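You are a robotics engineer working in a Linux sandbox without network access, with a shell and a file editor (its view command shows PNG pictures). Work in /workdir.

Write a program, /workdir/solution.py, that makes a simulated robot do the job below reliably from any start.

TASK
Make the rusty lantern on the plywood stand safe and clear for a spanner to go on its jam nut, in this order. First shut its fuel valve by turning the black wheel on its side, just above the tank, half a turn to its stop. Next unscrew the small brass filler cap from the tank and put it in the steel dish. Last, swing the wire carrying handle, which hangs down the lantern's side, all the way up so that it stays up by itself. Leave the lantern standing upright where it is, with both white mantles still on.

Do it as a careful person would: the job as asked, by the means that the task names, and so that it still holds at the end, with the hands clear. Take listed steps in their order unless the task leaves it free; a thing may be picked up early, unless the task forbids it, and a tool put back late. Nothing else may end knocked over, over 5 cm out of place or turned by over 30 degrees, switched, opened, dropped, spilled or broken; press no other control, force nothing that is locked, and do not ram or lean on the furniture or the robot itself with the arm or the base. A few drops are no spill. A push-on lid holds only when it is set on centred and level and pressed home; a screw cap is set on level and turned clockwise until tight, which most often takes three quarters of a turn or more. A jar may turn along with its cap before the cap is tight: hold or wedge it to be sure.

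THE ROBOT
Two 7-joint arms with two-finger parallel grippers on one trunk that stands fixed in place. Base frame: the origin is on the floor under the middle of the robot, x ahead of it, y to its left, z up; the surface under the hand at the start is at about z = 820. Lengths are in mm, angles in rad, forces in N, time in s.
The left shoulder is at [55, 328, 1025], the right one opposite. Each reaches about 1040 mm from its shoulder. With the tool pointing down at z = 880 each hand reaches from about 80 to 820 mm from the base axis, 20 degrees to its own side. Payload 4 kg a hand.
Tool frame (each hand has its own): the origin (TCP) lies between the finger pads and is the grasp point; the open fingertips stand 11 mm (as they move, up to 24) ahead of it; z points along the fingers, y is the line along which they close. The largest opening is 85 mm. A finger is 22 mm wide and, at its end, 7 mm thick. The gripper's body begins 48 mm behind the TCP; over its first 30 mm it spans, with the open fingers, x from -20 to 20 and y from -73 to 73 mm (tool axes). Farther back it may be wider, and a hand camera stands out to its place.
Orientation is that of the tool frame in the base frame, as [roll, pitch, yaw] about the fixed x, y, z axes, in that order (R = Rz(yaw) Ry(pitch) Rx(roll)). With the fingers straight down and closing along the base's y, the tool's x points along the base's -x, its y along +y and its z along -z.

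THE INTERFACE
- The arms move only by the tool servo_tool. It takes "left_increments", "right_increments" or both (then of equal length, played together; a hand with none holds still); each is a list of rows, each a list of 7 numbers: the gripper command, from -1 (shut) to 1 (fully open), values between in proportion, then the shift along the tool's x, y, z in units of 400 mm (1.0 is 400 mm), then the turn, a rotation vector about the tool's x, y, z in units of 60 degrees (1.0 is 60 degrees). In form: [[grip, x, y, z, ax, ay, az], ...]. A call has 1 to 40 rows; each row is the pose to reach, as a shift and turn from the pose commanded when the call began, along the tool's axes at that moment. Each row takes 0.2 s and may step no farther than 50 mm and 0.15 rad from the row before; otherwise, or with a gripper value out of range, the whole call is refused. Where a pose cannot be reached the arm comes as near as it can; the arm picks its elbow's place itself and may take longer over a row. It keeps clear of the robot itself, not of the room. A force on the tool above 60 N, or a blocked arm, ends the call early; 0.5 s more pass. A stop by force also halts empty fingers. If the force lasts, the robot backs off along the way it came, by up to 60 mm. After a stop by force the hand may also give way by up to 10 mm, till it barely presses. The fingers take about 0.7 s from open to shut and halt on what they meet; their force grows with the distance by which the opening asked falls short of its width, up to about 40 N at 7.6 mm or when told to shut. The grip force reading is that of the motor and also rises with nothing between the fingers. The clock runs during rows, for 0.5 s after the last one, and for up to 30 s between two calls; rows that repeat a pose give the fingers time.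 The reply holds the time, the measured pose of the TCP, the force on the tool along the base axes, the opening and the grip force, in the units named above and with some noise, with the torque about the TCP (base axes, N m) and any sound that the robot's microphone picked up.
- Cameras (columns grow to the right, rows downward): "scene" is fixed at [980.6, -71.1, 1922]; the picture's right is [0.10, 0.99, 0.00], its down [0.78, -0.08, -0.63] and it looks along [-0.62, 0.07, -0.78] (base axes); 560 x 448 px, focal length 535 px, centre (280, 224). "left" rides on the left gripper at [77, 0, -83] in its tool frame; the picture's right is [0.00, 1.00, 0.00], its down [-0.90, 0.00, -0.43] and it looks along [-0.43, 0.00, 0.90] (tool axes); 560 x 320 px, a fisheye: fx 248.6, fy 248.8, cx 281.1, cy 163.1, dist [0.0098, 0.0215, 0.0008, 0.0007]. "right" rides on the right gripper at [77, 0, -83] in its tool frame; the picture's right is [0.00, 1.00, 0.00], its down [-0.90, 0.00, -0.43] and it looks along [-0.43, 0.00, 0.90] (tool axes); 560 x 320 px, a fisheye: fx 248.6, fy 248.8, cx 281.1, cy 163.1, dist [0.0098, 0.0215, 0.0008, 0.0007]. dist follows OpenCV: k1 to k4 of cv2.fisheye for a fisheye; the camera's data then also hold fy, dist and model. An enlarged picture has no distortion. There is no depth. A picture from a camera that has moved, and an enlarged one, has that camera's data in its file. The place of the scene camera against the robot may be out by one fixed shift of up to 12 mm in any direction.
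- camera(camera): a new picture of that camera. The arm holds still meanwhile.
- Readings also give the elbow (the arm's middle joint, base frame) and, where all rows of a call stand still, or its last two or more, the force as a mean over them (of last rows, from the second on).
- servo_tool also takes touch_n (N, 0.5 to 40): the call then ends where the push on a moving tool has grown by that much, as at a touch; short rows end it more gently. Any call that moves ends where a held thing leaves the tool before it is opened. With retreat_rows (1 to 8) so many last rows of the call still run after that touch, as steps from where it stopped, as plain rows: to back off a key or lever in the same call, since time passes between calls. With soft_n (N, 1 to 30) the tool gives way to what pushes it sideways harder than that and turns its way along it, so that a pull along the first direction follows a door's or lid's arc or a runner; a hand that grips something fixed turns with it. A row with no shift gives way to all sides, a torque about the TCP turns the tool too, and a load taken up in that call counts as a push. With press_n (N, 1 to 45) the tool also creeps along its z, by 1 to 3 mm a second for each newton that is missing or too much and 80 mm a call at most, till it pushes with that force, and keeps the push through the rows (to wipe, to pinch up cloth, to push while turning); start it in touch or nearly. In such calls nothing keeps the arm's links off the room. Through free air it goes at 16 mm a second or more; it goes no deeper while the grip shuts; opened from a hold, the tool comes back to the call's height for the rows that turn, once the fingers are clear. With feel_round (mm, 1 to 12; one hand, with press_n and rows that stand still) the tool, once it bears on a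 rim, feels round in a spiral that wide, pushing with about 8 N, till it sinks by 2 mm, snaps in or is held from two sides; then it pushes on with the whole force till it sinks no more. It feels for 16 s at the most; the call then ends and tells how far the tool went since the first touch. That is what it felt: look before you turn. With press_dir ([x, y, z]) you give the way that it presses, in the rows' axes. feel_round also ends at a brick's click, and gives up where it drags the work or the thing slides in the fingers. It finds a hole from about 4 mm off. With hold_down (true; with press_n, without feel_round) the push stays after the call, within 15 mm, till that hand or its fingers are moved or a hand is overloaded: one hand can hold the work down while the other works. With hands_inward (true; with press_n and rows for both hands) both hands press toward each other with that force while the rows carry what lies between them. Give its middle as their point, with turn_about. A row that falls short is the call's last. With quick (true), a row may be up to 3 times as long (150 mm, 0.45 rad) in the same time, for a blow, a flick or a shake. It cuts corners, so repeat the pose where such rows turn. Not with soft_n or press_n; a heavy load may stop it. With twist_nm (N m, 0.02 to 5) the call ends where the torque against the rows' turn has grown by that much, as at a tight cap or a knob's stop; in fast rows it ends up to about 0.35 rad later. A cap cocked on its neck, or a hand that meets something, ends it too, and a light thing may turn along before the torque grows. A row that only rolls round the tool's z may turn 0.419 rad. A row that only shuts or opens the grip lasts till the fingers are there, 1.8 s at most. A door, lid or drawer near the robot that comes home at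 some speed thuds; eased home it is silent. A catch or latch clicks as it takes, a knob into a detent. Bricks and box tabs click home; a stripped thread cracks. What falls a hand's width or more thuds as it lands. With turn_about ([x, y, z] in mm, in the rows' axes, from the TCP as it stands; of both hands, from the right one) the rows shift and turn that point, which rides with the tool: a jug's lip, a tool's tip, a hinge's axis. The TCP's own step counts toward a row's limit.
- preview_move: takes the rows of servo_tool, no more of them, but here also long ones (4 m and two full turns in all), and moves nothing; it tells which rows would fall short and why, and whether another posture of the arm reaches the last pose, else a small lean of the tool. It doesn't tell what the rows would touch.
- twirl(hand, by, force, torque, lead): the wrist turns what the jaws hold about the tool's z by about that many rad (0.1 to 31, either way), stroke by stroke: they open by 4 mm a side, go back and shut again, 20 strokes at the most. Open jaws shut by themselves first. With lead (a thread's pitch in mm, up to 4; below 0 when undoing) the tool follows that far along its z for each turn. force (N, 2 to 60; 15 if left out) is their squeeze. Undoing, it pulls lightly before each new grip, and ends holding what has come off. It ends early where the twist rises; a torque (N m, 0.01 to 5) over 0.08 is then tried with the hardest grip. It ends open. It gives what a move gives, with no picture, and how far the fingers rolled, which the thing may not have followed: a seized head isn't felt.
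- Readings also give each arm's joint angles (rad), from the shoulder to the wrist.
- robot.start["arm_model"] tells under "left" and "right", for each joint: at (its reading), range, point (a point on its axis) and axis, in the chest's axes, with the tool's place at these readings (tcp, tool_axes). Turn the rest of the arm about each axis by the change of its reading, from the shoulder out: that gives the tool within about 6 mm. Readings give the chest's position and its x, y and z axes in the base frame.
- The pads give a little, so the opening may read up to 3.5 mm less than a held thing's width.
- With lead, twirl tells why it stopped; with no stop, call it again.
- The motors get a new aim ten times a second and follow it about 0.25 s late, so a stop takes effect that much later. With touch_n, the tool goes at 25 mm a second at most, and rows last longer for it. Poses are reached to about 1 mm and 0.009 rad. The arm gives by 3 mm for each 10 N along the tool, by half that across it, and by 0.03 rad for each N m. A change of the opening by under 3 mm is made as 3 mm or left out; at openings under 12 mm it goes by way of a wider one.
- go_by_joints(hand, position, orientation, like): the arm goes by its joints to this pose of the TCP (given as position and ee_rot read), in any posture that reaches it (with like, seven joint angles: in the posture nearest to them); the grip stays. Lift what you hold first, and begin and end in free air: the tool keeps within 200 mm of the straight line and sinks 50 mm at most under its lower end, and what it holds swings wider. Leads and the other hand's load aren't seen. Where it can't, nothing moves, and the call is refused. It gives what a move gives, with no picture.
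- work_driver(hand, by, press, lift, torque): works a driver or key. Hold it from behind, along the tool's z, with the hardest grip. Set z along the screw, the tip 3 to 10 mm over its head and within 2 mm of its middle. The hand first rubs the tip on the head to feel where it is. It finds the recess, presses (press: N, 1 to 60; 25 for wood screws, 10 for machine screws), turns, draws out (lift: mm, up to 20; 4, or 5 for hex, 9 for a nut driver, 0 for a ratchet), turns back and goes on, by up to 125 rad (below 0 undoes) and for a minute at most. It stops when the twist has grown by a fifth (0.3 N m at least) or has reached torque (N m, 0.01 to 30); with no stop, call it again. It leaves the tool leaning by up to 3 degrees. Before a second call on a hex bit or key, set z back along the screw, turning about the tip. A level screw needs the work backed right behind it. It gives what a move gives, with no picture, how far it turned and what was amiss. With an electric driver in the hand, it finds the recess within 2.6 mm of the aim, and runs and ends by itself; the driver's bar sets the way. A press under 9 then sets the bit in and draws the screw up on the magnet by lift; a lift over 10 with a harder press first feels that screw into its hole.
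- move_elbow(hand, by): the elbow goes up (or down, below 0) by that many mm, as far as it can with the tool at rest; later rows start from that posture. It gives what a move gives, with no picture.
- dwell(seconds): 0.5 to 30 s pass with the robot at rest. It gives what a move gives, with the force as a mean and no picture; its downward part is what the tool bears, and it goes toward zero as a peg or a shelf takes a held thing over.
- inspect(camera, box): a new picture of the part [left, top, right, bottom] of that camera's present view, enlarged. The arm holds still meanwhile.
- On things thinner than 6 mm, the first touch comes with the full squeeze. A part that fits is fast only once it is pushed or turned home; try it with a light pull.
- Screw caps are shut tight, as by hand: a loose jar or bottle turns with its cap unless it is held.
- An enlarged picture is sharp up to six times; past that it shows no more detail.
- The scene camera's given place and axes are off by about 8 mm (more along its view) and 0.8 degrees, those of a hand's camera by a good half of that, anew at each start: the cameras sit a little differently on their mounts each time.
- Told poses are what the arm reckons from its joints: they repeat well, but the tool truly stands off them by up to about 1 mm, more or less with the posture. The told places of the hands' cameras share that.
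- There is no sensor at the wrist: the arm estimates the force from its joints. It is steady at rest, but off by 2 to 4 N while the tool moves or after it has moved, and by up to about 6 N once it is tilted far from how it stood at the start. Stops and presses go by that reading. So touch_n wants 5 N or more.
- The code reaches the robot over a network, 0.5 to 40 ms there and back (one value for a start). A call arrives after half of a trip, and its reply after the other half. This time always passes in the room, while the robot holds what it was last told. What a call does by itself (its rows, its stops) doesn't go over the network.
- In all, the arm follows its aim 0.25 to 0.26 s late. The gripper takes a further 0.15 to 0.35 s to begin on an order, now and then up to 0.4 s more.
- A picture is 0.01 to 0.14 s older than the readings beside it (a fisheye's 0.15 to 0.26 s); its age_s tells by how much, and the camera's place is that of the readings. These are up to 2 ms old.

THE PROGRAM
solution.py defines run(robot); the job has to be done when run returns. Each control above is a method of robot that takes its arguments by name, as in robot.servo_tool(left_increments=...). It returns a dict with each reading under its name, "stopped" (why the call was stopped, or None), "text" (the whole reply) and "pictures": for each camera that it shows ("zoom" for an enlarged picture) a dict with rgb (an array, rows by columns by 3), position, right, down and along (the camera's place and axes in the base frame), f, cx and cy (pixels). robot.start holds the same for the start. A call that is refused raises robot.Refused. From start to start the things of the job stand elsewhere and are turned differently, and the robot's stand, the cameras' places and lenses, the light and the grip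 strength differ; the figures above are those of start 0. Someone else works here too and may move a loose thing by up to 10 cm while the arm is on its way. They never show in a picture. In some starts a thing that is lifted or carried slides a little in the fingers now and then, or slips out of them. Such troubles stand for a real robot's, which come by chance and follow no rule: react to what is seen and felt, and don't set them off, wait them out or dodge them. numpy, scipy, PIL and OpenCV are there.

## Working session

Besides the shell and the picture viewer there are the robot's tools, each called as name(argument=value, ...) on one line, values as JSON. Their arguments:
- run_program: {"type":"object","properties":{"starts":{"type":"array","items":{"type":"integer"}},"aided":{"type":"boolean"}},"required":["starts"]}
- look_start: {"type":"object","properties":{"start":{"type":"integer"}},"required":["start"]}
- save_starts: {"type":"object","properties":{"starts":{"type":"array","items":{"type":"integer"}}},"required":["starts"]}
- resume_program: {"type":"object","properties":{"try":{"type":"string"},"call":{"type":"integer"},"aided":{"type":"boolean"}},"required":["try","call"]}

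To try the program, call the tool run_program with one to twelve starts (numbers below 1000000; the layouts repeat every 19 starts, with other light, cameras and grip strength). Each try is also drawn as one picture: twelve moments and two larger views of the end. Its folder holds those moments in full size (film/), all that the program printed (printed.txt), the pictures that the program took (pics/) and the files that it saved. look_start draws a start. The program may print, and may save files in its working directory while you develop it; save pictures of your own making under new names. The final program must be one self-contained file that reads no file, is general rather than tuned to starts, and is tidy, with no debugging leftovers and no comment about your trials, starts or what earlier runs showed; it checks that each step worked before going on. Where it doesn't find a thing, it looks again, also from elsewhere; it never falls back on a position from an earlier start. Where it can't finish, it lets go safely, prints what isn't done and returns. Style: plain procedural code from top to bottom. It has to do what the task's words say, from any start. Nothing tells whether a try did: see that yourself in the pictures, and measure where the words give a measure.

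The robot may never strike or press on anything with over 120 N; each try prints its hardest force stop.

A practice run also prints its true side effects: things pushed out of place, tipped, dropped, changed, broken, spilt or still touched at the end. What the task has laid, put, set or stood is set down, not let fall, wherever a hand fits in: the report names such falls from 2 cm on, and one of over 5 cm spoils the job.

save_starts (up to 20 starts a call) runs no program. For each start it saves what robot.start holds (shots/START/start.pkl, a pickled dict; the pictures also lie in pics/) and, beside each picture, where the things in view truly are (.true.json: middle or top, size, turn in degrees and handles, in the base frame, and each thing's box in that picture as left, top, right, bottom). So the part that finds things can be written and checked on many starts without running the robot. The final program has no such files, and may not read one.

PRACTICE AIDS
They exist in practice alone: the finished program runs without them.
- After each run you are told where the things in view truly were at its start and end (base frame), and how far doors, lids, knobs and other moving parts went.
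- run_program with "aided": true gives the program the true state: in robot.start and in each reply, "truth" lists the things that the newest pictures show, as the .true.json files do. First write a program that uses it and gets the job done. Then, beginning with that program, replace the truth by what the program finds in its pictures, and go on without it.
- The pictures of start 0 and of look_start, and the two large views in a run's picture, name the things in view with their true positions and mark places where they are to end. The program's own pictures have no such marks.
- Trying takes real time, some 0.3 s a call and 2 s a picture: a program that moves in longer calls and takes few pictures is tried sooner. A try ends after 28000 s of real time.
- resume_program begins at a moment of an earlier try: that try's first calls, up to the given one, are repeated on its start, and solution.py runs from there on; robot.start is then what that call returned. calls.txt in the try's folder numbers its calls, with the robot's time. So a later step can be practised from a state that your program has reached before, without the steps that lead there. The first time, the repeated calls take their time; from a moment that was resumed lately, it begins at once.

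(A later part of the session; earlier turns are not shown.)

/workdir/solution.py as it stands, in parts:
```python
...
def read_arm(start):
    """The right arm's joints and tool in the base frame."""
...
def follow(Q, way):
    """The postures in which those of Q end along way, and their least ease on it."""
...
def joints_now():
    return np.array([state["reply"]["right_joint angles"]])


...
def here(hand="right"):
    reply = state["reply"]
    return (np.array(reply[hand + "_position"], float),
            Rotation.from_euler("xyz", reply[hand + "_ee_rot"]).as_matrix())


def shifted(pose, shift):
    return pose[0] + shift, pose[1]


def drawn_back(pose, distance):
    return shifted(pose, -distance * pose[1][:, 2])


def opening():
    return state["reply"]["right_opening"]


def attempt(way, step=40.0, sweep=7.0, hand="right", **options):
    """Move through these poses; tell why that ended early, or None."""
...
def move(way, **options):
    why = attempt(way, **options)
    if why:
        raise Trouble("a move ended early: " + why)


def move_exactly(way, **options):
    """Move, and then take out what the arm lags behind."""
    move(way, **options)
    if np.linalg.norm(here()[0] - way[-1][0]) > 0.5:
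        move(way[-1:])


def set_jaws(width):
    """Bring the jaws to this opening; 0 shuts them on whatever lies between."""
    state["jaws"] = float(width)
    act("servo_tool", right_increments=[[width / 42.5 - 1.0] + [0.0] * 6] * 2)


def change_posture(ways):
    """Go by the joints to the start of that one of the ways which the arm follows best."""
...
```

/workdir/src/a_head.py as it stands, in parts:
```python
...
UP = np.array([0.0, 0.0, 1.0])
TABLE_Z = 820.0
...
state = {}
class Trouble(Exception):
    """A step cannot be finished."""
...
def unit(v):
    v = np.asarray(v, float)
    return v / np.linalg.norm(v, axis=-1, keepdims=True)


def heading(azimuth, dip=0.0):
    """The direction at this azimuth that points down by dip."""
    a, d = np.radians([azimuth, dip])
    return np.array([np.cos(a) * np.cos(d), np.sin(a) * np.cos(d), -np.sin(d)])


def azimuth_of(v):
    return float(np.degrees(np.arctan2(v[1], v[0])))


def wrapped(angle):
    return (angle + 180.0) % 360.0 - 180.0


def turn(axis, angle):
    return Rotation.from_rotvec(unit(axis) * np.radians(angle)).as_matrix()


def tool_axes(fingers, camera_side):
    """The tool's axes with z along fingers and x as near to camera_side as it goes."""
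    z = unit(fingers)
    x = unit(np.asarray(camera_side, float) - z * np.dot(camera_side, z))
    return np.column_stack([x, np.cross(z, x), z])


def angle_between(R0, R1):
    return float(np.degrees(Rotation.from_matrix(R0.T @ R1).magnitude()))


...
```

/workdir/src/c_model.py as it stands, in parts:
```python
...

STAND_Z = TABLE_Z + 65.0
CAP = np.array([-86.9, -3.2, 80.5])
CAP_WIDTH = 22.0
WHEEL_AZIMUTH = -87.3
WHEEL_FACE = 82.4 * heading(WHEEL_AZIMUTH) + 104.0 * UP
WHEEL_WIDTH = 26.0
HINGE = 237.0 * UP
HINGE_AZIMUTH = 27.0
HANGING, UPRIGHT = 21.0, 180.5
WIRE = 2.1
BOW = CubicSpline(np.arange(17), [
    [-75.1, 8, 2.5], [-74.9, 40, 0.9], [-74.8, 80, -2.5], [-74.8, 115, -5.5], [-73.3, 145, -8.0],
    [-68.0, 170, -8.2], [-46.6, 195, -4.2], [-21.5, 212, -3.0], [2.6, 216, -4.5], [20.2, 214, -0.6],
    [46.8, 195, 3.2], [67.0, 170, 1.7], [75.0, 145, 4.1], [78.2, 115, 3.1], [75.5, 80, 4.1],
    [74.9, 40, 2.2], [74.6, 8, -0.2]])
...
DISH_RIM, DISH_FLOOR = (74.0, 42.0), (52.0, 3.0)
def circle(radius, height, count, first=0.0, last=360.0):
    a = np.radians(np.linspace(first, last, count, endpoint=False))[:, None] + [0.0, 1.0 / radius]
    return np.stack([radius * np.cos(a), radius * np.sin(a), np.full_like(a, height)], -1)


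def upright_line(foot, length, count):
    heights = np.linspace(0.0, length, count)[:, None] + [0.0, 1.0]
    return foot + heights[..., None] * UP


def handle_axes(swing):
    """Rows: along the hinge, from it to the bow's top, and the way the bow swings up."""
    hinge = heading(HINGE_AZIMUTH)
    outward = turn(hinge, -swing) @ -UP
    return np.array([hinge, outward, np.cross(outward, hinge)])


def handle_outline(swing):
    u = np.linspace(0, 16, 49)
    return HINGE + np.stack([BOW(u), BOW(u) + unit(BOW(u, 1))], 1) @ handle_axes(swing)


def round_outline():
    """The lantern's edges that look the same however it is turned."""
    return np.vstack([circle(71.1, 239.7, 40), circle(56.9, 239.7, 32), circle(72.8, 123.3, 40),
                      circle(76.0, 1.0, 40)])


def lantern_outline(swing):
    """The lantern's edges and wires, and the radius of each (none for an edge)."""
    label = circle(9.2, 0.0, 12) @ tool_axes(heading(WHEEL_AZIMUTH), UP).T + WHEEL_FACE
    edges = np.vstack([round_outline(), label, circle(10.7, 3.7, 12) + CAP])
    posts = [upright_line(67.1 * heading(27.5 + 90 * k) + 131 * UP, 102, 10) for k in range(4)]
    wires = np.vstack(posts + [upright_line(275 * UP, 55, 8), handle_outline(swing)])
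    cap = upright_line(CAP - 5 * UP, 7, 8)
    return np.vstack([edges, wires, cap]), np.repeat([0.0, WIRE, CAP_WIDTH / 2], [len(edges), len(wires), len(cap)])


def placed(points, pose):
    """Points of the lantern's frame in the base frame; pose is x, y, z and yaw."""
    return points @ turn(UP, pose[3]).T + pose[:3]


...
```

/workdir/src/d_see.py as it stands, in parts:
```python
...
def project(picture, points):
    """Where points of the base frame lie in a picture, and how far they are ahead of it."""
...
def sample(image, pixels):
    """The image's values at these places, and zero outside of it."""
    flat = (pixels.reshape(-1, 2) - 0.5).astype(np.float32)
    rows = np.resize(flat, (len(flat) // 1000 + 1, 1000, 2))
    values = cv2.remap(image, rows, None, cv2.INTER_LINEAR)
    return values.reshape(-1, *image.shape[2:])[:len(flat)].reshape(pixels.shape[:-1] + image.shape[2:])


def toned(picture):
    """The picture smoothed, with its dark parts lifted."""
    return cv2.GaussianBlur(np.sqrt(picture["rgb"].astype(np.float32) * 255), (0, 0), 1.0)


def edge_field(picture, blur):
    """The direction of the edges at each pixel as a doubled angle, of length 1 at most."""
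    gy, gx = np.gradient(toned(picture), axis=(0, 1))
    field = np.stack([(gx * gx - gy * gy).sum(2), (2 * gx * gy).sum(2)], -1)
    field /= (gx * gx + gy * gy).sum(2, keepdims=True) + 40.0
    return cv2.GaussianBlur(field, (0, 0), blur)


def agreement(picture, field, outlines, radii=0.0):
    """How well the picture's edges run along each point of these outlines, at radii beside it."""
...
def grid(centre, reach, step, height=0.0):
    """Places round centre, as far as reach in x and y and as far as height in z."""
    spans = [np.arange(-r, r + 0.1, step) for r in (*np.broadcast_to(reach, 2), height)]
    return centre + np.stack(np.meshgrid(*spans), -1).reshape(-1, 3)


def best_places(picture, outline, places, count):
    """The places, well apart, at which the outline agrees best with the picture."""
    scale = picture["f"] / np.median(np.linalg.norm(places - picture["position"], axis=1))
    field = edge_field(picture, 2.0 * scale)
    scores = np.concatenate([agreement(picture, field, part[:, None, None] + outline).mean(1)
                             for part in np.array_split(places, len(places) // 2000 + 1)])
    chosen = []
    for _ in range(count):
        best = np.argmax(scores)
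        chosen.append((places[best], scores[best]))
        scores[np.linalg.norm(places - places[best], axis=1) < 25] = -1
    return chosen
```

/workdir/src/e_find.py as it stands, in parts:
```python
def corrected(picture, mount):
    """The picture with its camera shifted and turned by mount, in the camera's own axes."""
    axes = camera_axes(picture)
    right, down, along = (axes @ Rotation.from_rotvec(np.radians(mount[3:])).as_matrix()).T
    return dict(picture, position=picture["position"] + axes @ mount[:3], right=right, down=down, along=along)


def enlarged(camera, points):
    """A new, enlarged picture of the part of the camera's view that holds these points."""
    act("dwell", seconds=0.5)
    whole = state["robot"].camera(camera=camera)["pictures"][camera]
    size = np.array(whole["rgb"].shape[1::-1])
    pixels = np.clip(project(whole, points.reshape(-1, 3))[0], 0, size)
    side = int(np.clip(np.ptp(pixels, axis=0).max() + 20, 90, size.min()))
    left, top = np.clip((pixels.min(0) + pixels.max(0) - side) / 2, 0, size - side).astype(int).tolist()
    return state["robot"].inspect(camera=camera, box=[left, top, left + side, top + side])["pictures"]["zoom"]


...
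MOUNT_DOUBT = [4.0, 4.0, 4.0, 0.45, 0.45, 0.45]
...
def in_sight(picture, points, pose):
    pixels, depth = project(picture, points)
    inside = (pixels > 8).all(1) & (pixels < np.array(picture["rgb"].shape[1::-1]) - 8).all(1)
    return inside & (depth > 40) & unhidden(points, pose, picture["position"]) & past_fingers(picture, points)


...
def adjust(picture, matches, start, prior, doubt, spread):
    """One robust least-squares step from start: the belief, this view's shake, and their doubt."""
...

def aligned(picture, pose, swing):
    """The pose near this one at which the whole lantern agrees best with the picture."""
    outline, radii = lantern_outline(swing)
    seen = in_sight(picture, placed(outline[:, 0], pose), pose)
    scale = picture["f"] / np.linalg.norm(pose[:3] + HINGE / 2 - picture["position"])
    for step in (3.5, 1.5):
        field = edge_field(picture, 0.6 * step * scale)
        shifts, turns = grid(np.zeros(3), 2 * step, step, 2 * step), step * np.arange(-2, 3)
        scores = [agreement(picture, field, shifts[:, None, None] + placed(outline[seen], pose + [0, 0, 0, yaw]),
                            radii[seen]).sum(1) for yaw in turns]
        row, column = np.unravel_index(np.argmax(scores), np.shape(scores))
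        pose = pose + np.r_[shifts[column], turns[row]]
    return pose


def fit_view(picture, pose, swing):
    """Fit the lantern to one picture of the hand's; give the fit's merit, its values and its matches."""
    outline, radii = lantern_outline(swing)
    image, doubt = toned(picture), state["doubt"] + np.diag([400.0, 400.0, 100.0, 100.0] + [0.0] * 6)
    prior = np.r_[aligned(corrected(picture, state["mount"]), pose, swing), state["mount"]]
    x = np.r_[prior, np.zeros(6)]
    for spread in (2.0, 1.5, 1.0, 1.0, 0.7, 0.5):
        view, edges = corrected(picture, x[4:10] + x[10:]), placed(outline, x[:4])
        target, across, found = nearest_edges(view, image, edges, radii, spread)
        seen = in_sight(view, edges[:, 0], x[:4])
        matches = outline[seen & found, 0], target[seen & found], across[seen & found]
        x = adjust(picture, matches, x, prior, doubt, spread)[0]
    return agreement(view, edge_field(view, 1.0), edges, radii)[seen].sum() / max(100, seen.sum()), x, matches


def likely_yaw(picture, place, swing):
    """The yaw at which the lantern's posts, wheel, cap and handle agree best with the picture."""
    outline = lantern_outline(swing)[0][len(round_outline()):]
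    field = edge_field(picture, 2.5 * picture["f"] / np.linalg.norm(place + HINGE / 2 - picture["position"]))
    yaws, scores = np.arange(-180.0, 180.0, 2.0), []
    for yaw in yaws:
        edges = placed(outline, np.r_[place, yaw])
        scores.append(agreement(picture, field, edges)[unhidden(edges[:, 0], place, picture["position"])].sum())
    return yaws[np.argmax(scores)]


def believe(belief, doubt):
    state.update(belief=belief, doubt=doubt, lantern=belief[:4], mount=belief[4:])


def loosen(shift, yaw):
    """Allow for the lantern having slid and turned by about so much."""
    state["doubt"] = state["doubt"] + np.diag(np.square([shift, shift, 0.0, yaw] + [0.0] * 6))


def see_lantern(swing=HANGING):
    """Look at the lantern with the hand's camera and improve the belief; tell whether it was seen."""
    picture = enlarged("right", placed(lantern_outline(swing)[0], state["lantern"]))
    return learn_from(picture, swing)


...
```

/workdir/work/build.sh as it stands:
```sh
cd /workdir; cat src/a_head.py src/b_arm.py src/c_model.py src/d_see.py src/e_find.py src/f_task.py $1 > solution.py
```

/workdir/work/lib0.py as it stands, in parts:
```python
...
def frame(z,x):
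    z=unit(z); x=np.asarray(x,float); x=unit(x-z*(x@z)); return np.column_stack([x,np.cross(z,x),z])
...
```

```bash
cd /workdir; sed -i 's/^DISH_RIM, DISH_FLOOR = .*/DISH_RIM, DISH_FLOOR = (73.5, 42.0), (62.0, 14.0)/; s/^HANGING, UPRIGHT = .*/HANGING, UPRIGHT = 21.0, 180.0/' src/c_model.py
python3 - <<'EOF'
s=open('src/e_find.py').read()
a=s.index('def see_lantern')
s=s[:a]+'''def see_lantern():
    """Look at the lantern with the hand's camera and improve the belief; tell whether it was seen."""
    expected = state["lantern"]
    picture = enlarged("right", placed(lantern_outline()[0], expected))
    view = corrected(picture, state["mount"])
    fits = [fit_view(picture, expected)]
    for place in best_places(view, round_outline(), grid(expected[:3], 130, 5, 10), 2)[0]:
        turns = {0.0, wrapped(likely_yaw(view, place) - expected[3])}
        fits += [fit_view(picture, np.r_[place, expected[3] + by]) for by in turns]
    merit, x, matches = max(fits, key=lambda fit: fit[0])
    elsewhere = np.linalg.norm(x[:2] - expected[:2]) > 15 or abs(x[3] - expected[3]) > 5
    if merit < (0.4 if elsewhere else 0.28):
        return False
    if elsewhere:
        loosen(100.0, 90.0)
    for _ in range(2):
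        x, doubt = adjust(picture, matches, x, state["belief"], state["doubt"], 0.7)
    believe(x[:10], doubt)
    return True


def spot_lantern(camera):
    """Find the lantern roughly, anywhere in this camera's view; tell whether it is there."""
    places = grid(BENCH_MIDDLE + (STAND_Z - TABLE_Z) * UP, BENCH_REACH, 5)
    (place,), (score,) = best_places(whole_view(camera), round_outline(), places, 1)
    if score < 0.22:
        return False
    picture = enlarged(camera, place + lantern_outline()[0])
    place = best_places(picture, round_outline(), grid(place, 30, 2), 1)[0][0]
    believe(np.r_[place, likely_yaw(picture, place), np.zeros(6)],
            np.diag(np.square([30.0, 30.0, 10.0, 10.0] + MOUNT_DOUBT)))
    return True


def see_swing():
    """The swing of the handle if the hand's camera sees it near upright, else None."""
    swings = UPRIGHT + np.arange(-14, 14.1, 0.25)
    outlines = placed(np.array([handle_outline(swing) for swing in swings]), state["lantern"])
    picture = corrected(enlarged("right", outlines), state["mount"])
    seen = np.array([in_sight(picture, outline[:, 0], state["lantern"]) for outline in outlines])
    scores = (agreement(picture, edge_field(picture, 2.0), outlines, WIRE) * seen).sum(1)
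    scores /= np.maximum(15, seen.sum(1))
    state["dbg"] = scores
    return swings[np.argmax(scores)] if scores.max() > 0.3 else None


# ---------------------------------------------------------------- finding the dish and the cap

def true_view(camera):
    """A whole new picture, with what is known of the camera's mount put right."""
    picture = whole_view(camera)
    return corrected(picture, state["mount"]) if camera == "right" else picture


def see_dish(camera, centre, reach):
    """The place of the dish within reach of centre as this camera sees it, or None."""
    picture = true_view(camera)
    outline = np.vstack([circle(*DISH_RIM, 40), circle(*DISH_FLOOR, 40)])
    floor = np.vstack([circle(radius, DISH_FLOOR[1], 12)[:, 0] for radius in (20, 35, 50)])
    places, scores = best_places(picture, outline, grid(centre, reach, 4), 8)
    shine = sample(picture["rgb"].min(2), project(picture, places[:, None] + floor)[0]).mean(1) / 255
    state["dbg"] = (places[np.argmax(scores * shine)], np.round(scores, 2).tolist(), np.round(shine, 2).tolist())
    return places[np.argmax(scores * shine)] if (scores * shine).max() > 0.25 else None


def brass_sights(centre):
    """The hand camera's lines of sight to cap-sized spots of brass on the level round centre."""
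    picture, reach, step = true_view("right"), 330, 1.5
    places = grid(centre, reach, step)
    side = int(np.sqrt(len(places)))
    colours = sample(picture["rgb"].astype(np.float32), project(picture, places)[0]).reshape(side, side, 3)
    red, green, blue = np.moveaxis(cv2.GaussianBlur(colours, (0, 0), 1.0), -1, 0)
    brass = (red > 35) & (blue < 0.4 * red) & (green > 0.55 * red) & (green < 0.95 * red)
    brass = cv2.morphologyEx(brass.astype(np.uint8), cv2.MORPH_CLOSE, np.ones((5, 5)))
    _, _, boxes, middles = cv2.connectedComponentsWithStats(brass)
    cap_sized = (boxes[:, 2:4].max(1) * step < 42) & (boxes[:, 4] * step ** 2 > 70)
    spots = [centre + np.r_[middle * step - reach, 0.0] for middle in middles[cap_sized]]
    return [(picture["position"], unit(spot - picture["position"])) for spot in spots]


def crossing(one, other):
    """The point where two lines of sight come nearest, and the gap between them there."""
    (a, u), (b, v) = one, other
    s, t = np.linalg.lstsq(np.column_stack([u, -v]), b - a, rcond=None)[0]
    return (a + s * u + b + t * v) / 2, np.linalg.norm(a + s * u - b - t * v)


def at_height(sight, z):
    origin, direction = sight
    return origin + direction * (z - origin[2]) / direction[2]
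'''
s=s.replace("def aligned(picture, pose, swing)","def aligned(picture, pose)").replace("def fit_view(picture, pose, swing)","def fit_view(picture, pose)").replace("def likely_yaw(picture, place, swing)","def likely_yaw(picture, place)")
s=s.replace("lantern_outline(swing)","lantern_outline()").replace(", pose, swing), state",", pose), state")
s=s.replace('''def enlarged(camera, points):
    """A new, enlarged picture of the part of the camera's view that holds these points."""
    act("dwell", seconds=0.5)
    whole = state["robot"].camera(camera=camera)["pictures"][camera]
''','''def whole_view(camera):
    """A new picture, taken once the arm has come to rest."""
    act("dwell", seconds=0.5)
    return state["robot"].camera(camera=camera)["pictures"][camera]


def enlarged(camera, points):
    """A new, enlarged picture of the part of the camera's view that holds these points."""
    whole = whole_view(camera)
''')
open('src/e_find.py','w').write(s)
s=open('src/c_model.py').read()
s=s.replace("def lantern_outline(swing):","def lantern_outline():").replace("upright_line(275 * UP, 55, 8), handle_outline(swing)]","upright_line(275 * UP, 55, 8), handle_outline(HANGING)]")
s=s.replace("STAND_Z = TABLE_Z + 65.0\n","BENCH_MIDDLE, BENCH_REACH = np.array([550.0, 0.0, TABLE_Z]), (400, 680)\nSTAND_Z = TABLE_Z + 65.0\n")
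open('src/c_model.py','w').write(s)
s=open('src/d_see.py').read()
a=s.index('    chosen = []')
s=s[:a]+'''    chosen, left = [], scores.copy()
    for _ in range(count):
        chosen.append(np.argmax(left))
        left[np.linalg.norm(places - places[chosen[-1]], axis=1) < 25] = -1
    return places[chosen], scores[chosen]
'''
s=s.replace('"""The places, well apart, at which the outline agrees best with the picture."""','"""The places, well apart, at which the outline agrees best with the picture, and their scores."""')
open('src/d_see.py','w').write(s)
EOF
cat > src/f_task.py <<'EOF'


# ---------------------------------------------------------------- coming up to the lantern

def at_lantern(point, axes):
    """A pose of the tool, given in the lantern's frame."""
    return placed(point, state["lantern"]), turn(UP, state["lantern"][3]) @ axes


def arc(pose_at, first, last, step, **options):
    """The poses that pose_at gives for angles from first to last."""
    count = int(np.ceil(abs(last - first) / step)) + 1
    return [pose_at(angle, **options) for angle in np.linspace(first, last, count)]


def gates(roll):
    """Poses well clear of the lantern, facing it, at which the arm may change its posture."""
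    foot = state["lantern"][:3]
    facing = azimuth_of(foot - state["arm"]["point"][1])
    return [(foot + 250 * UP - 330 * heading(facing + aside),
             tool_axes(heading(facing + aside, 38), UP) @ turn(UP, roll)) for aside in (40, 25)]


def look():
    """See the lantern from here or, failing that, from farther off."""
    for _ in range(4):
        if see_lantern():
            return
        if attempt([shifted(drawn_back(here(), 25), 20 * UP)]):
            break
    raise Trouble("the lantern is not to be seen")


def come_to_lantern(roll, way):
    """Take up a posture, at a gate, that suits the poses which way() gives."""
    set_jaws(OPEN)
    for _ in range(3):
        planned = state["lantern"]
        change_posture([[gate] + way() for gate in gates(roll)])
        look()
        if np.linalg.norm((state["lantern"] - planned)[:2]) < 45:
            return


def survey():
    """Move the hands out of the way and find the lantern and, if it shows, the dish."""
    move([shifted(here(), [0.0, -100.0, 80.0])])
    found = any(spot_lantern(camera) for camera in ("scene", "left", "right"))
    move([shifted(here("left"), [-120.0, 220.0, 20.0])], hand="left")
    if not (found or spot_lantern("scene") or spot_lantern("left")):
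        raise Trouble("the lantern is not to be seen")
    state["dish"] = see_dish("scene", BENCH_MIDDLE, BENCH_REACH)


# ---------------------------------------------------------------- the valve

FIRST_ROLL, LAST_ROLL = -95.0, 100.0


def wheel_pose(roll, back=0.0):
    """The fingertips on the wheel's rim, just short of the plate above it."""
    inward = heading(WHEEL_AZIMUTH + 180)
    return at_lantern(WHEEL_FACE - inward * (FINGERTIP - 6.8 + back), tool_axes(inward, UP) @ turn(UP, roll))


def wheel_way():
    return ([wheel_pose(0, 110)] + arc(wheel_pose, 85, FIRST_ROLL, 45, back=70)
            + arc(wheel_pose, FIRST_ROLL, LAST_ROLL, 45) + [wheel_pose(LAST_ROLL, 70), wheel_pose(0, 200)])


def roll_now():
    return azimuth_of(wheel_pose(0)[1].T @ here()[1][:, 0])


def turn_wheel(turned):
    """Turn the gripped wheel clockwise, slowly near its stop; give how far, and whether it stuck."""
    slow = FIRST_ROLL + max(1.0, 160 - turned)
    why = (attempt(arc(wheel_pose, FIRST_ROLL, slow, 6), twist_nm=0.35)
           or attempt(arc(wheel_pose, slow, min(slow + 35, LAST_ROLL), 1.2), twist_nm=0.22))
    return roll_now() - FIRST_ROLL, bool(why) and "torque" in why


def shut_valve():
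    """Turn the wheel until it sticks after half a turn, or twice at one place just short of that."""
    come_to_lantern(-85, wheel_way)
    set_jaws(WHEEL_WIDTH + 12)
    for roll, back in ((0, 110), (85, 70)):
        move([wheel_pose(roll, back)])
        look()
    turned = 0.0
    for _ in range(5):
        move(arc(wheel_pose, roll_now(), FIRST_ROLL, 45, back=70))
        look()
        move_exactly([wheel_pose(FIRST_ROLL, 15)])
        move_exactly([wheel_pose(FIRST_ROLL)], step=5)
        set_jaws(0)
        by, stuck = turn_wheel(turned) if abs(opening() - WHEEL_WIDTH) < 3.5 else (0.0, False)
        turned += by
        set_jaws(WHEEL_WIDTH + 12)
        move([drawn_back(here(), 70)], step=15)
        loosen(10.0, 5.0)
        if (stuck and turned > (160 if by < 5 else 177)) or turned > 250:
            move([wheel_pose(0, 200)])
            return
    raise Trouble("the wheel did not come to its stop")


# ---------------------------------------------------------------- unscrewing the cap
# The lantern's top leaves no room for a hand above the cap. The hand leans away from the
# lantern and swings round the cap's axis, stroke by stroke.

FIRST_AZIMUTH, LAST_AZIMUTH = -22.0, 42.0
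THREAD_TURN, THREAD_RISE = 540.0, 3.0


def cap_pose(azimuth, rise=0.0, back=0.0):
    fingers = heading(azimuth, 45)
    return at_lantern(CAP + rise * UP - fingers * (FINGERTIP - 10.0 + back), tool_axes(fingers, -UP))


def cap_exit():
    return shifted(cap_pose(LAST_AZIMUTH, 25), -110 * heading(state["lantern"][3] + LAST_AZIMUTH))


def cap_way():
    return ([cap_pose(35, back=110), cap_pose(5, back=100), cap_pose(FIRST_AZIMUTH, back=30)]
            + arc(cap_pose, FIRST_AZIMUTH, LAST_AZIMUTH, 8) + [cap_exit()])


def cap_comes_off(lift=7.0):
    """Lift the gripped cap a little; tell whether the neck under it stayed behind."""
    neck = placed(CAP - 14 * UP, state["lantern"])
    region = neck + 22 * np.array([UP, -UP])
    start, before = here(), corrected(enlarged("right", region), state["mount"])
    if attempt([shifted(start, lift * UP)], step=2) and opening() < 8:
        return True
    risen = here()[0] - start[0]
    after = corrected(enlarged("right", region + risen), state["mount"])
    likeness = []
    for picture, point, size in ((before, neck, 0.0), (after, neck, 1.5), (after, neck + risen, 1.5)):
        pixel, depth = project(picture, point)
        across, down = np.meshgrid(np.arange(-7 - size, 7 + size, 0.1), np.arange(-5 - size, 5 + size, 0.1))
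        likeness.append(sample(toned(picture), pixel + np.stack([across, down], -1) * picture["f"] / depth))
    stayed, came = (cv2.matchTemplate(patch, likeness[0], cv2.TM_CCOEFF_NORMED).max() for patch in likeness[1:])
    state["dbg"] = stayed, came
    if stayed > came:
        return True
    move([start], step=2)
    return False


def unscrew_cap():
    come_to_lantern(180, cap_way)
    move([cap_pose(35, back=110)])
    look()
    turned, sure = 0.0, False
    for _ in range(20):
        rise = THREAD_RISE * min(1.0, turned / THREAD_TURN)
        if not sure:
            move([drawn_back(here(), 30), cap_pose(5, rise, 100)])
            set_jaws(OPEN)
            look()
            set_jaws(CAP_WIDTH + 13)
            move([cap_pose(FIRST_AZIMUTH, rise, 30)])
        move_exactly([cap_pose(FIRST_AZIMUTH, rise)], step=10)
        set_jaws(0)
        gripped = abs(opening() - CAP_WIDTH) < 3
        sure = gripped and turned > 0
        if gripped:
            move(arc(cap_pose, FIRST_AZIMUTH, LAST_AZIMUTH, 4, rise=rise))
            turned += LAST_AZIMUTH - FIRST_AZIMUTH
        loosen(5.0, 3.0)
        if gripped and turned > THREAD_TURN and cap_comes_off():
            return
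        set_jaws(CAP_WIDTH + 13)
        if sure:
            move(arc(cap_pose, LAST_AZIMUTH, FIRST_AZIMUTH, 6, rise=rise))
    raise Trouble("the cap did not come off")


# ---------------------------------------------------------------- the cap's way to the dish

LOOK_HEIGHT = 175.0


def holds_cap():
    return state["jaws"] == 0 and opening() > 8


def carry(way, **options):
    """Move through these poses; a cap that slips out does not end the move."""
    while way:
        held, why = holds_cap(), attempt(way[:1], **options)
        if not why:
            way = way[1:]
        elif held and not holds_cap():
            state["lost at"] = here()[0]
            set_jaws(CAP_WIDTH + 13)
        else:
            raise Trouble("a move ended early: " + why)


def hover(point, low=None):
    """Bring the hand to point, fingers down, in a posture from which it also gets to low."""
    way = [point] if low is None else [point, low]
    ways = [[(p, tool_axes(-UP, -heading(azimuth))) for p in way] for azimuth in range(-90, 121, 15)]
    turns = [angle_between(here()[1], way[0][1]) for way in ways]
    eases = np.array([follow(joints_now(), [here()] + way)[1][0] for way in ways])
    if eases.max() > 0.05:
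        carry(ways[np.argmax(np.minimum(eases, 0.3) - np.array(turns) / 2000)][:1], step=25)
    else:
        carry([shifted(here(), 80 * UP)])
        carry(change_posture([[shifted(way[0], 80 * UP)] + way for way in ways[::3]])[1:2])


def clear_of_lantern(point):
    """The nearest point to this one at which an upright hand has room beside the lantern."""
    away = (point - state["lantern"][:3]) * [1, 1, 0]
    return point + unit(away) * max(0.0, 230 - np.linalg.norm(away))


def find_dish():
    """Hover over the dish and give its place."""
    for guess in ("last seen", "scene", (380, -300), (380, -60), (380, -520)):
        if guess == "scene":
            state["dish"] = see_dish("scene", BENCH_MIDDLE, BENCH_REACH)
        elif guess != "last seen":
            state["dish"] = np.array([*guess, TABLE_Z])
        for _ in range(3):
            if state["dish"] is None:
                break
            expected = state["dish"]
            hover(clear_of_lantern(expected) + LOOK_HEIGHT * UP, clear_of_lantern(expected) + 35 * UP)
            state["dish"] = see_dish("right", expected, 200)
            if state["dish"] is not None and np.linalg.norm(state["dish"] - expected) < 45:
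                return state["dish"]
    raise Trouble("the dish is not to be seen")


def feel_down(lowest):
    """Sink slowly until the hand or its load bears on something; tell whether it did."""
    p, R = here()
    return bool(attempt([(np.array([p[0], p[1], lowest]), R)], step=1.5, touch_n=6))


def set_cap_down(dish):
    """Lower the cap to the dish's floor and let go of it there; tell whether that was done."""
    floor = dish + DISH_FLOOR[1] * UP
    above = here()
    carry([(floor + 70 * UP, above[1])], step=15)
    landed = False
    if holds_cap() and see_dish("right", dish, 20) is not None:
        for _ in range(3):
            landed = feel_down(floor[2] + FINGERTIP - 5) and here()[0][2] < floor[2] + FINGERTIP + 18
            if landed or not holds_cap():
                break
    landed = landed and holds_cap()
    if landed:
        set_jaws(opening() + 16)
    elif not holds_cap():
        state["lost at"] = here()[0]
    carry([shifted(here(), 50 * UP), above], step=15)
    return landed


def cap_lies_in(dish):
    floor = dish + (DISH_FLOOR[1] + 8) * UP
    return any(np.linalg.norm(at_height(sight, floor[2]) - floor) < DISH_FLOOR[0] for sight in brass_sights(floor))


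def find_cap():
    """Look round where the cap was lost until two views agree on a spot of brass."""
    centre, sights = np.r_[state["lost at"][:2], (TABLE_Z + STAND_Z) / 2], []
    set_jaws(OPEN)
    for x, y in ((0, 0), (0, -90), (-90, 0), (-90, 110), (110, -160), (0, -260), (-90, -180)):
        view = clear_of_lantern(centre + [x, y, 200.0])
        try:
            hover(np.r_[max(view[0], 300.0), view[1:]])
        except Trouble:
            continue
        new = brass_sights(centre)
        crossings = [crossing(old, sight) for old in sights for sight in new if old[1] @ sight[1] < 0.99]
        spots = [spot for spot, gap in crossings if gap < 5 and TABLE_Z - 10 < spot[2] < STAND_Z + 30]
        if spots:
            return min(spots, key=lambda spot: np.linalg.norm(spot - centre))
        sights += new
    raise Trouble("the fallen cap is not to be seen")


def pick_up_cap():
    """Take the fallen cap from above; beside the lantern the hand leans away from it."""
    cap = find_cap()
    room = clear_of_lantern(cap)
    hover(room + 130 * UP, room + 20 * UP)
    spots = [at_height(sight, cap[2]) for sight in brass_sights(cap)]
    cap = min(spots + [cap + [20.0, 0.0, 0.0]], key=lambda spot: np.linalg.norm(spot - cap))
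    above, axes = here(), here()[1]
    to_lantern = (state["lantern"][:3] - cap) * [1, 1, 0]
    if np.linalg.norm(to_lantern) < 165:
        axes = tool_axes(heading(azimuth_of(to_lantern), 65), -UP)
    tip = axes @ [6.0 * (axes[2, 2] > -0.99), 0.0, FINGERTIP]
    set_jaws(CAP_WIDTH + 24)
    over = cap - tip + 25 * UP, axes
    move([drawn_back(over, 60), over], step=15)
    if feel_down(over[0][2] - 45):
        move([shifted(here(), 2.5 * UP)])
    set_jaws(0)
    state["lost at"] = cap
    carry([shifted(here(), 25 * UP), drawn_back(over, 60), above], step=15)


def put_cap_in_dish():
    state["lost at"] = here()[0]
    carry([shifted(here(), 15 * UP), cap_exit()], step=10)
    for _ in range(6):
        if not holds_cap():
            pick_up_cap()
        if holds_cap() and set_cap_down(find_dish()):
            state["lost at"] = here()[0]
            if cap_lies_in(find_dish()):
                move([shifted(here(), 120 * UP)])
                return
    raise Trouble("the cap did not get into the dish")


# ---------------------------------------------------------------- the handle
# The handle stays up only within a few degrees of upright. The jaws go loosely round one
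# of its legs, so that it can follow its own hinge, and are opened round it to try it.

CAGE = 12.0


def handle_pose(swing, back=0.0):
    axes, fingers = handle_axes(swing), heading(HINGE_AZIMUTH + 3, 28)
    return at_lantern(HINGE + BOW(3.85) @ axes - fingers * (12.0 + back), tool_axes(fingers, -axes[1]))


def handle_way():
    return [handle_pose(HANGING, 70)] + arc(handle_pose, HANGING, UPRIGHT, 8) + [handle_pose(UPRIGHT, 70)]


def balance_handle():
    """Ease the caged handle upright and open the jaws; tell whether it stands free between them."""
    aim = UPRIGHT + 1.0
    for _ in range(4):
        set_jaws(CAGE)
        move(arc(handle_pose, aim - 10, aim, 0.7))
        set_jaws(34)
        act("dwell", seconds=2)
        swing = see_swing()
        if swing is None:
            return False
        if abs(swing - aim) < 3.5:
            return True
        aim -= 2.0 * np.sign(swing - aim)
    return False


def raise_handle():
    come_to_lantern(-85, handle_way)
    for _ in range(3):
        move([handle_pose(HANGING, 70)])
        look()
        set_jaws(24)
        move_exactly([handle_pose(HANGING, 25)])
        move_exactly([handle_pose(HANGING)], step=8)
        set_jaws(CAGE)
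        move(arc(handle_pose, HANGING, UPRIGHT - 9, 3))
        if balance_handle():
            move([drawn_back(here(), 70)], step=10)
            if see_swing() is not None:
                return
        else:
            set_jaws(CAGE)
            move(arc(handle_pose, UPRIGHT, HANGING + 3, 3))
            set_jaws(24)
            move([drawn_back(here(), 70)], step=10)
        loosen(10.0, 5.0)
    raise Trouble("the handle did not stay up")


# ---------------------------------------------------------------- the job

def let_go():
    """Put down a cap that is being carried, open the jaws and draw the hand back."""
    if holds_cap() and here()[1][2, 2] < -0.95:
        feel_down(TABLE_Z + FINGERTIP)
    set_jaws(min(OPEN, opening() + 14))
    attempt([drawn_back(here(), 70)], step=10, touch_n=10)


def run(robot):
    warnings.filterwarnings("ignore", message="Gimbal lock")
    state.update(robot=robot, reply=robot.start, arm=read_arm(robot.start), jaws=OPEN)
    steps = [("find the lantern", survey), ("shut the valve", shut_valve), ("unscrew the cap", unscrew_cap),
             ("put the cap in the dish", put_cap_in_dish), ("raise the handle", raise_handle)]
    for done, (_, step) in enumerate(steps):
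        try:
            step()
        except (Trouble, robot.Refused) as trouble:
            let_go()
            print("Not done: %s (%s)." % (", ".join(name for name, _ in steps[done:]), trouble))
            return
    print("The valve is shut, the cap lies in the dish and the handle stands up.")
EOF
sed -i 's/^CAMERA_PLACE = .*/CAMERA_PLACE = np.array([77.0, 0.0, -83.0])\nFINGERTIP = 23.5\nOPEN = 85.0/' src/a_head.py
cat > work/dev.py <<'EOF'


np.set_printoptions(precision=1,suppress=True,linewidth=250)
def _tr():
    r=state['robot'].camera(camera='right');o={}
    for t in r.get('truth',[]):
        if t['name'] in('fuel valve wheel','pressure lantern','filler cap','lantern bail'): o[t['name']]=(t['centre'],t.get('now',t.get('yaw')),t.get('tilt'))
    return ' | '.join(f'{k.split()[-1]} {v[0]} {v[1]} {v[2] or ""}' for k,v in sorted(o.items()))
def _wrap(name,info=lambda:'',truth=False):
    f=globals()[name]
    def g(*a,**k):
        r=f(*a,**k);p=state['reply']
        print(f"{p['time_s']:.0f} {name} -> {r if not isinstance(r,list) else len(r)} {info()} {_tr() if truth else ''}")
        return r
    globals()[name]=g
_m=[]
_fv=fit_view
def fit_view(*a):
    r=_fv(*a);_m.append(round(float(r[0]),2));return r
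def _pop():
    o=list(_m);_m.clear();return o
_ft=lambda:f"op {opening()} F {state['reply']['right_ft_force']} T {state['reply']['right_ft_torque']} p {here()[0]}"
_wrap('see_lantern',lambda:f"{_pop()} {state['lantern']} m {state['mount'][:3]}")
_wrap('spot_lantern',lambda:state.get('lantern'))
_wrap('see_dish',lambda:(state['dbg'][1][:3],state['dbg'][2][:3]))
_wrap('see_swing',lambda:np.round(state['dbg'][::6],1).tolist()+[round(float(state['dbg'].max()),2)],True)
_wrap('turn_wheel',_ft,True)
_wrap('cap_comes_off',lambda:state['dbg'],True)
_wrap('feel_down',_ft,True)
_wrap('cap_lies_in',truth=True)
_wrap('find_cap',truth=True)
_wrap('pick_up_cap',_ft,True)
_wrap('brass_sights')
_act=act
def act(tool,**k):
    r=_act(tool,**k)
    if r['stopped'] or 'out of reach' in r['text'] or 'thud' in r['text']: print('   !',r['time_s'],tool,(r['stopped'] or '')[:90],'REACH' if 'out of reach' in r['text'] else '','THUD' if 'thud' in r['text'] else '',here()[0],opening())
    return r
EOF
sh work/build.sh work/dev.py; python3 -c "exec(open('solution.py').read())"
```

```text
(no output)
```

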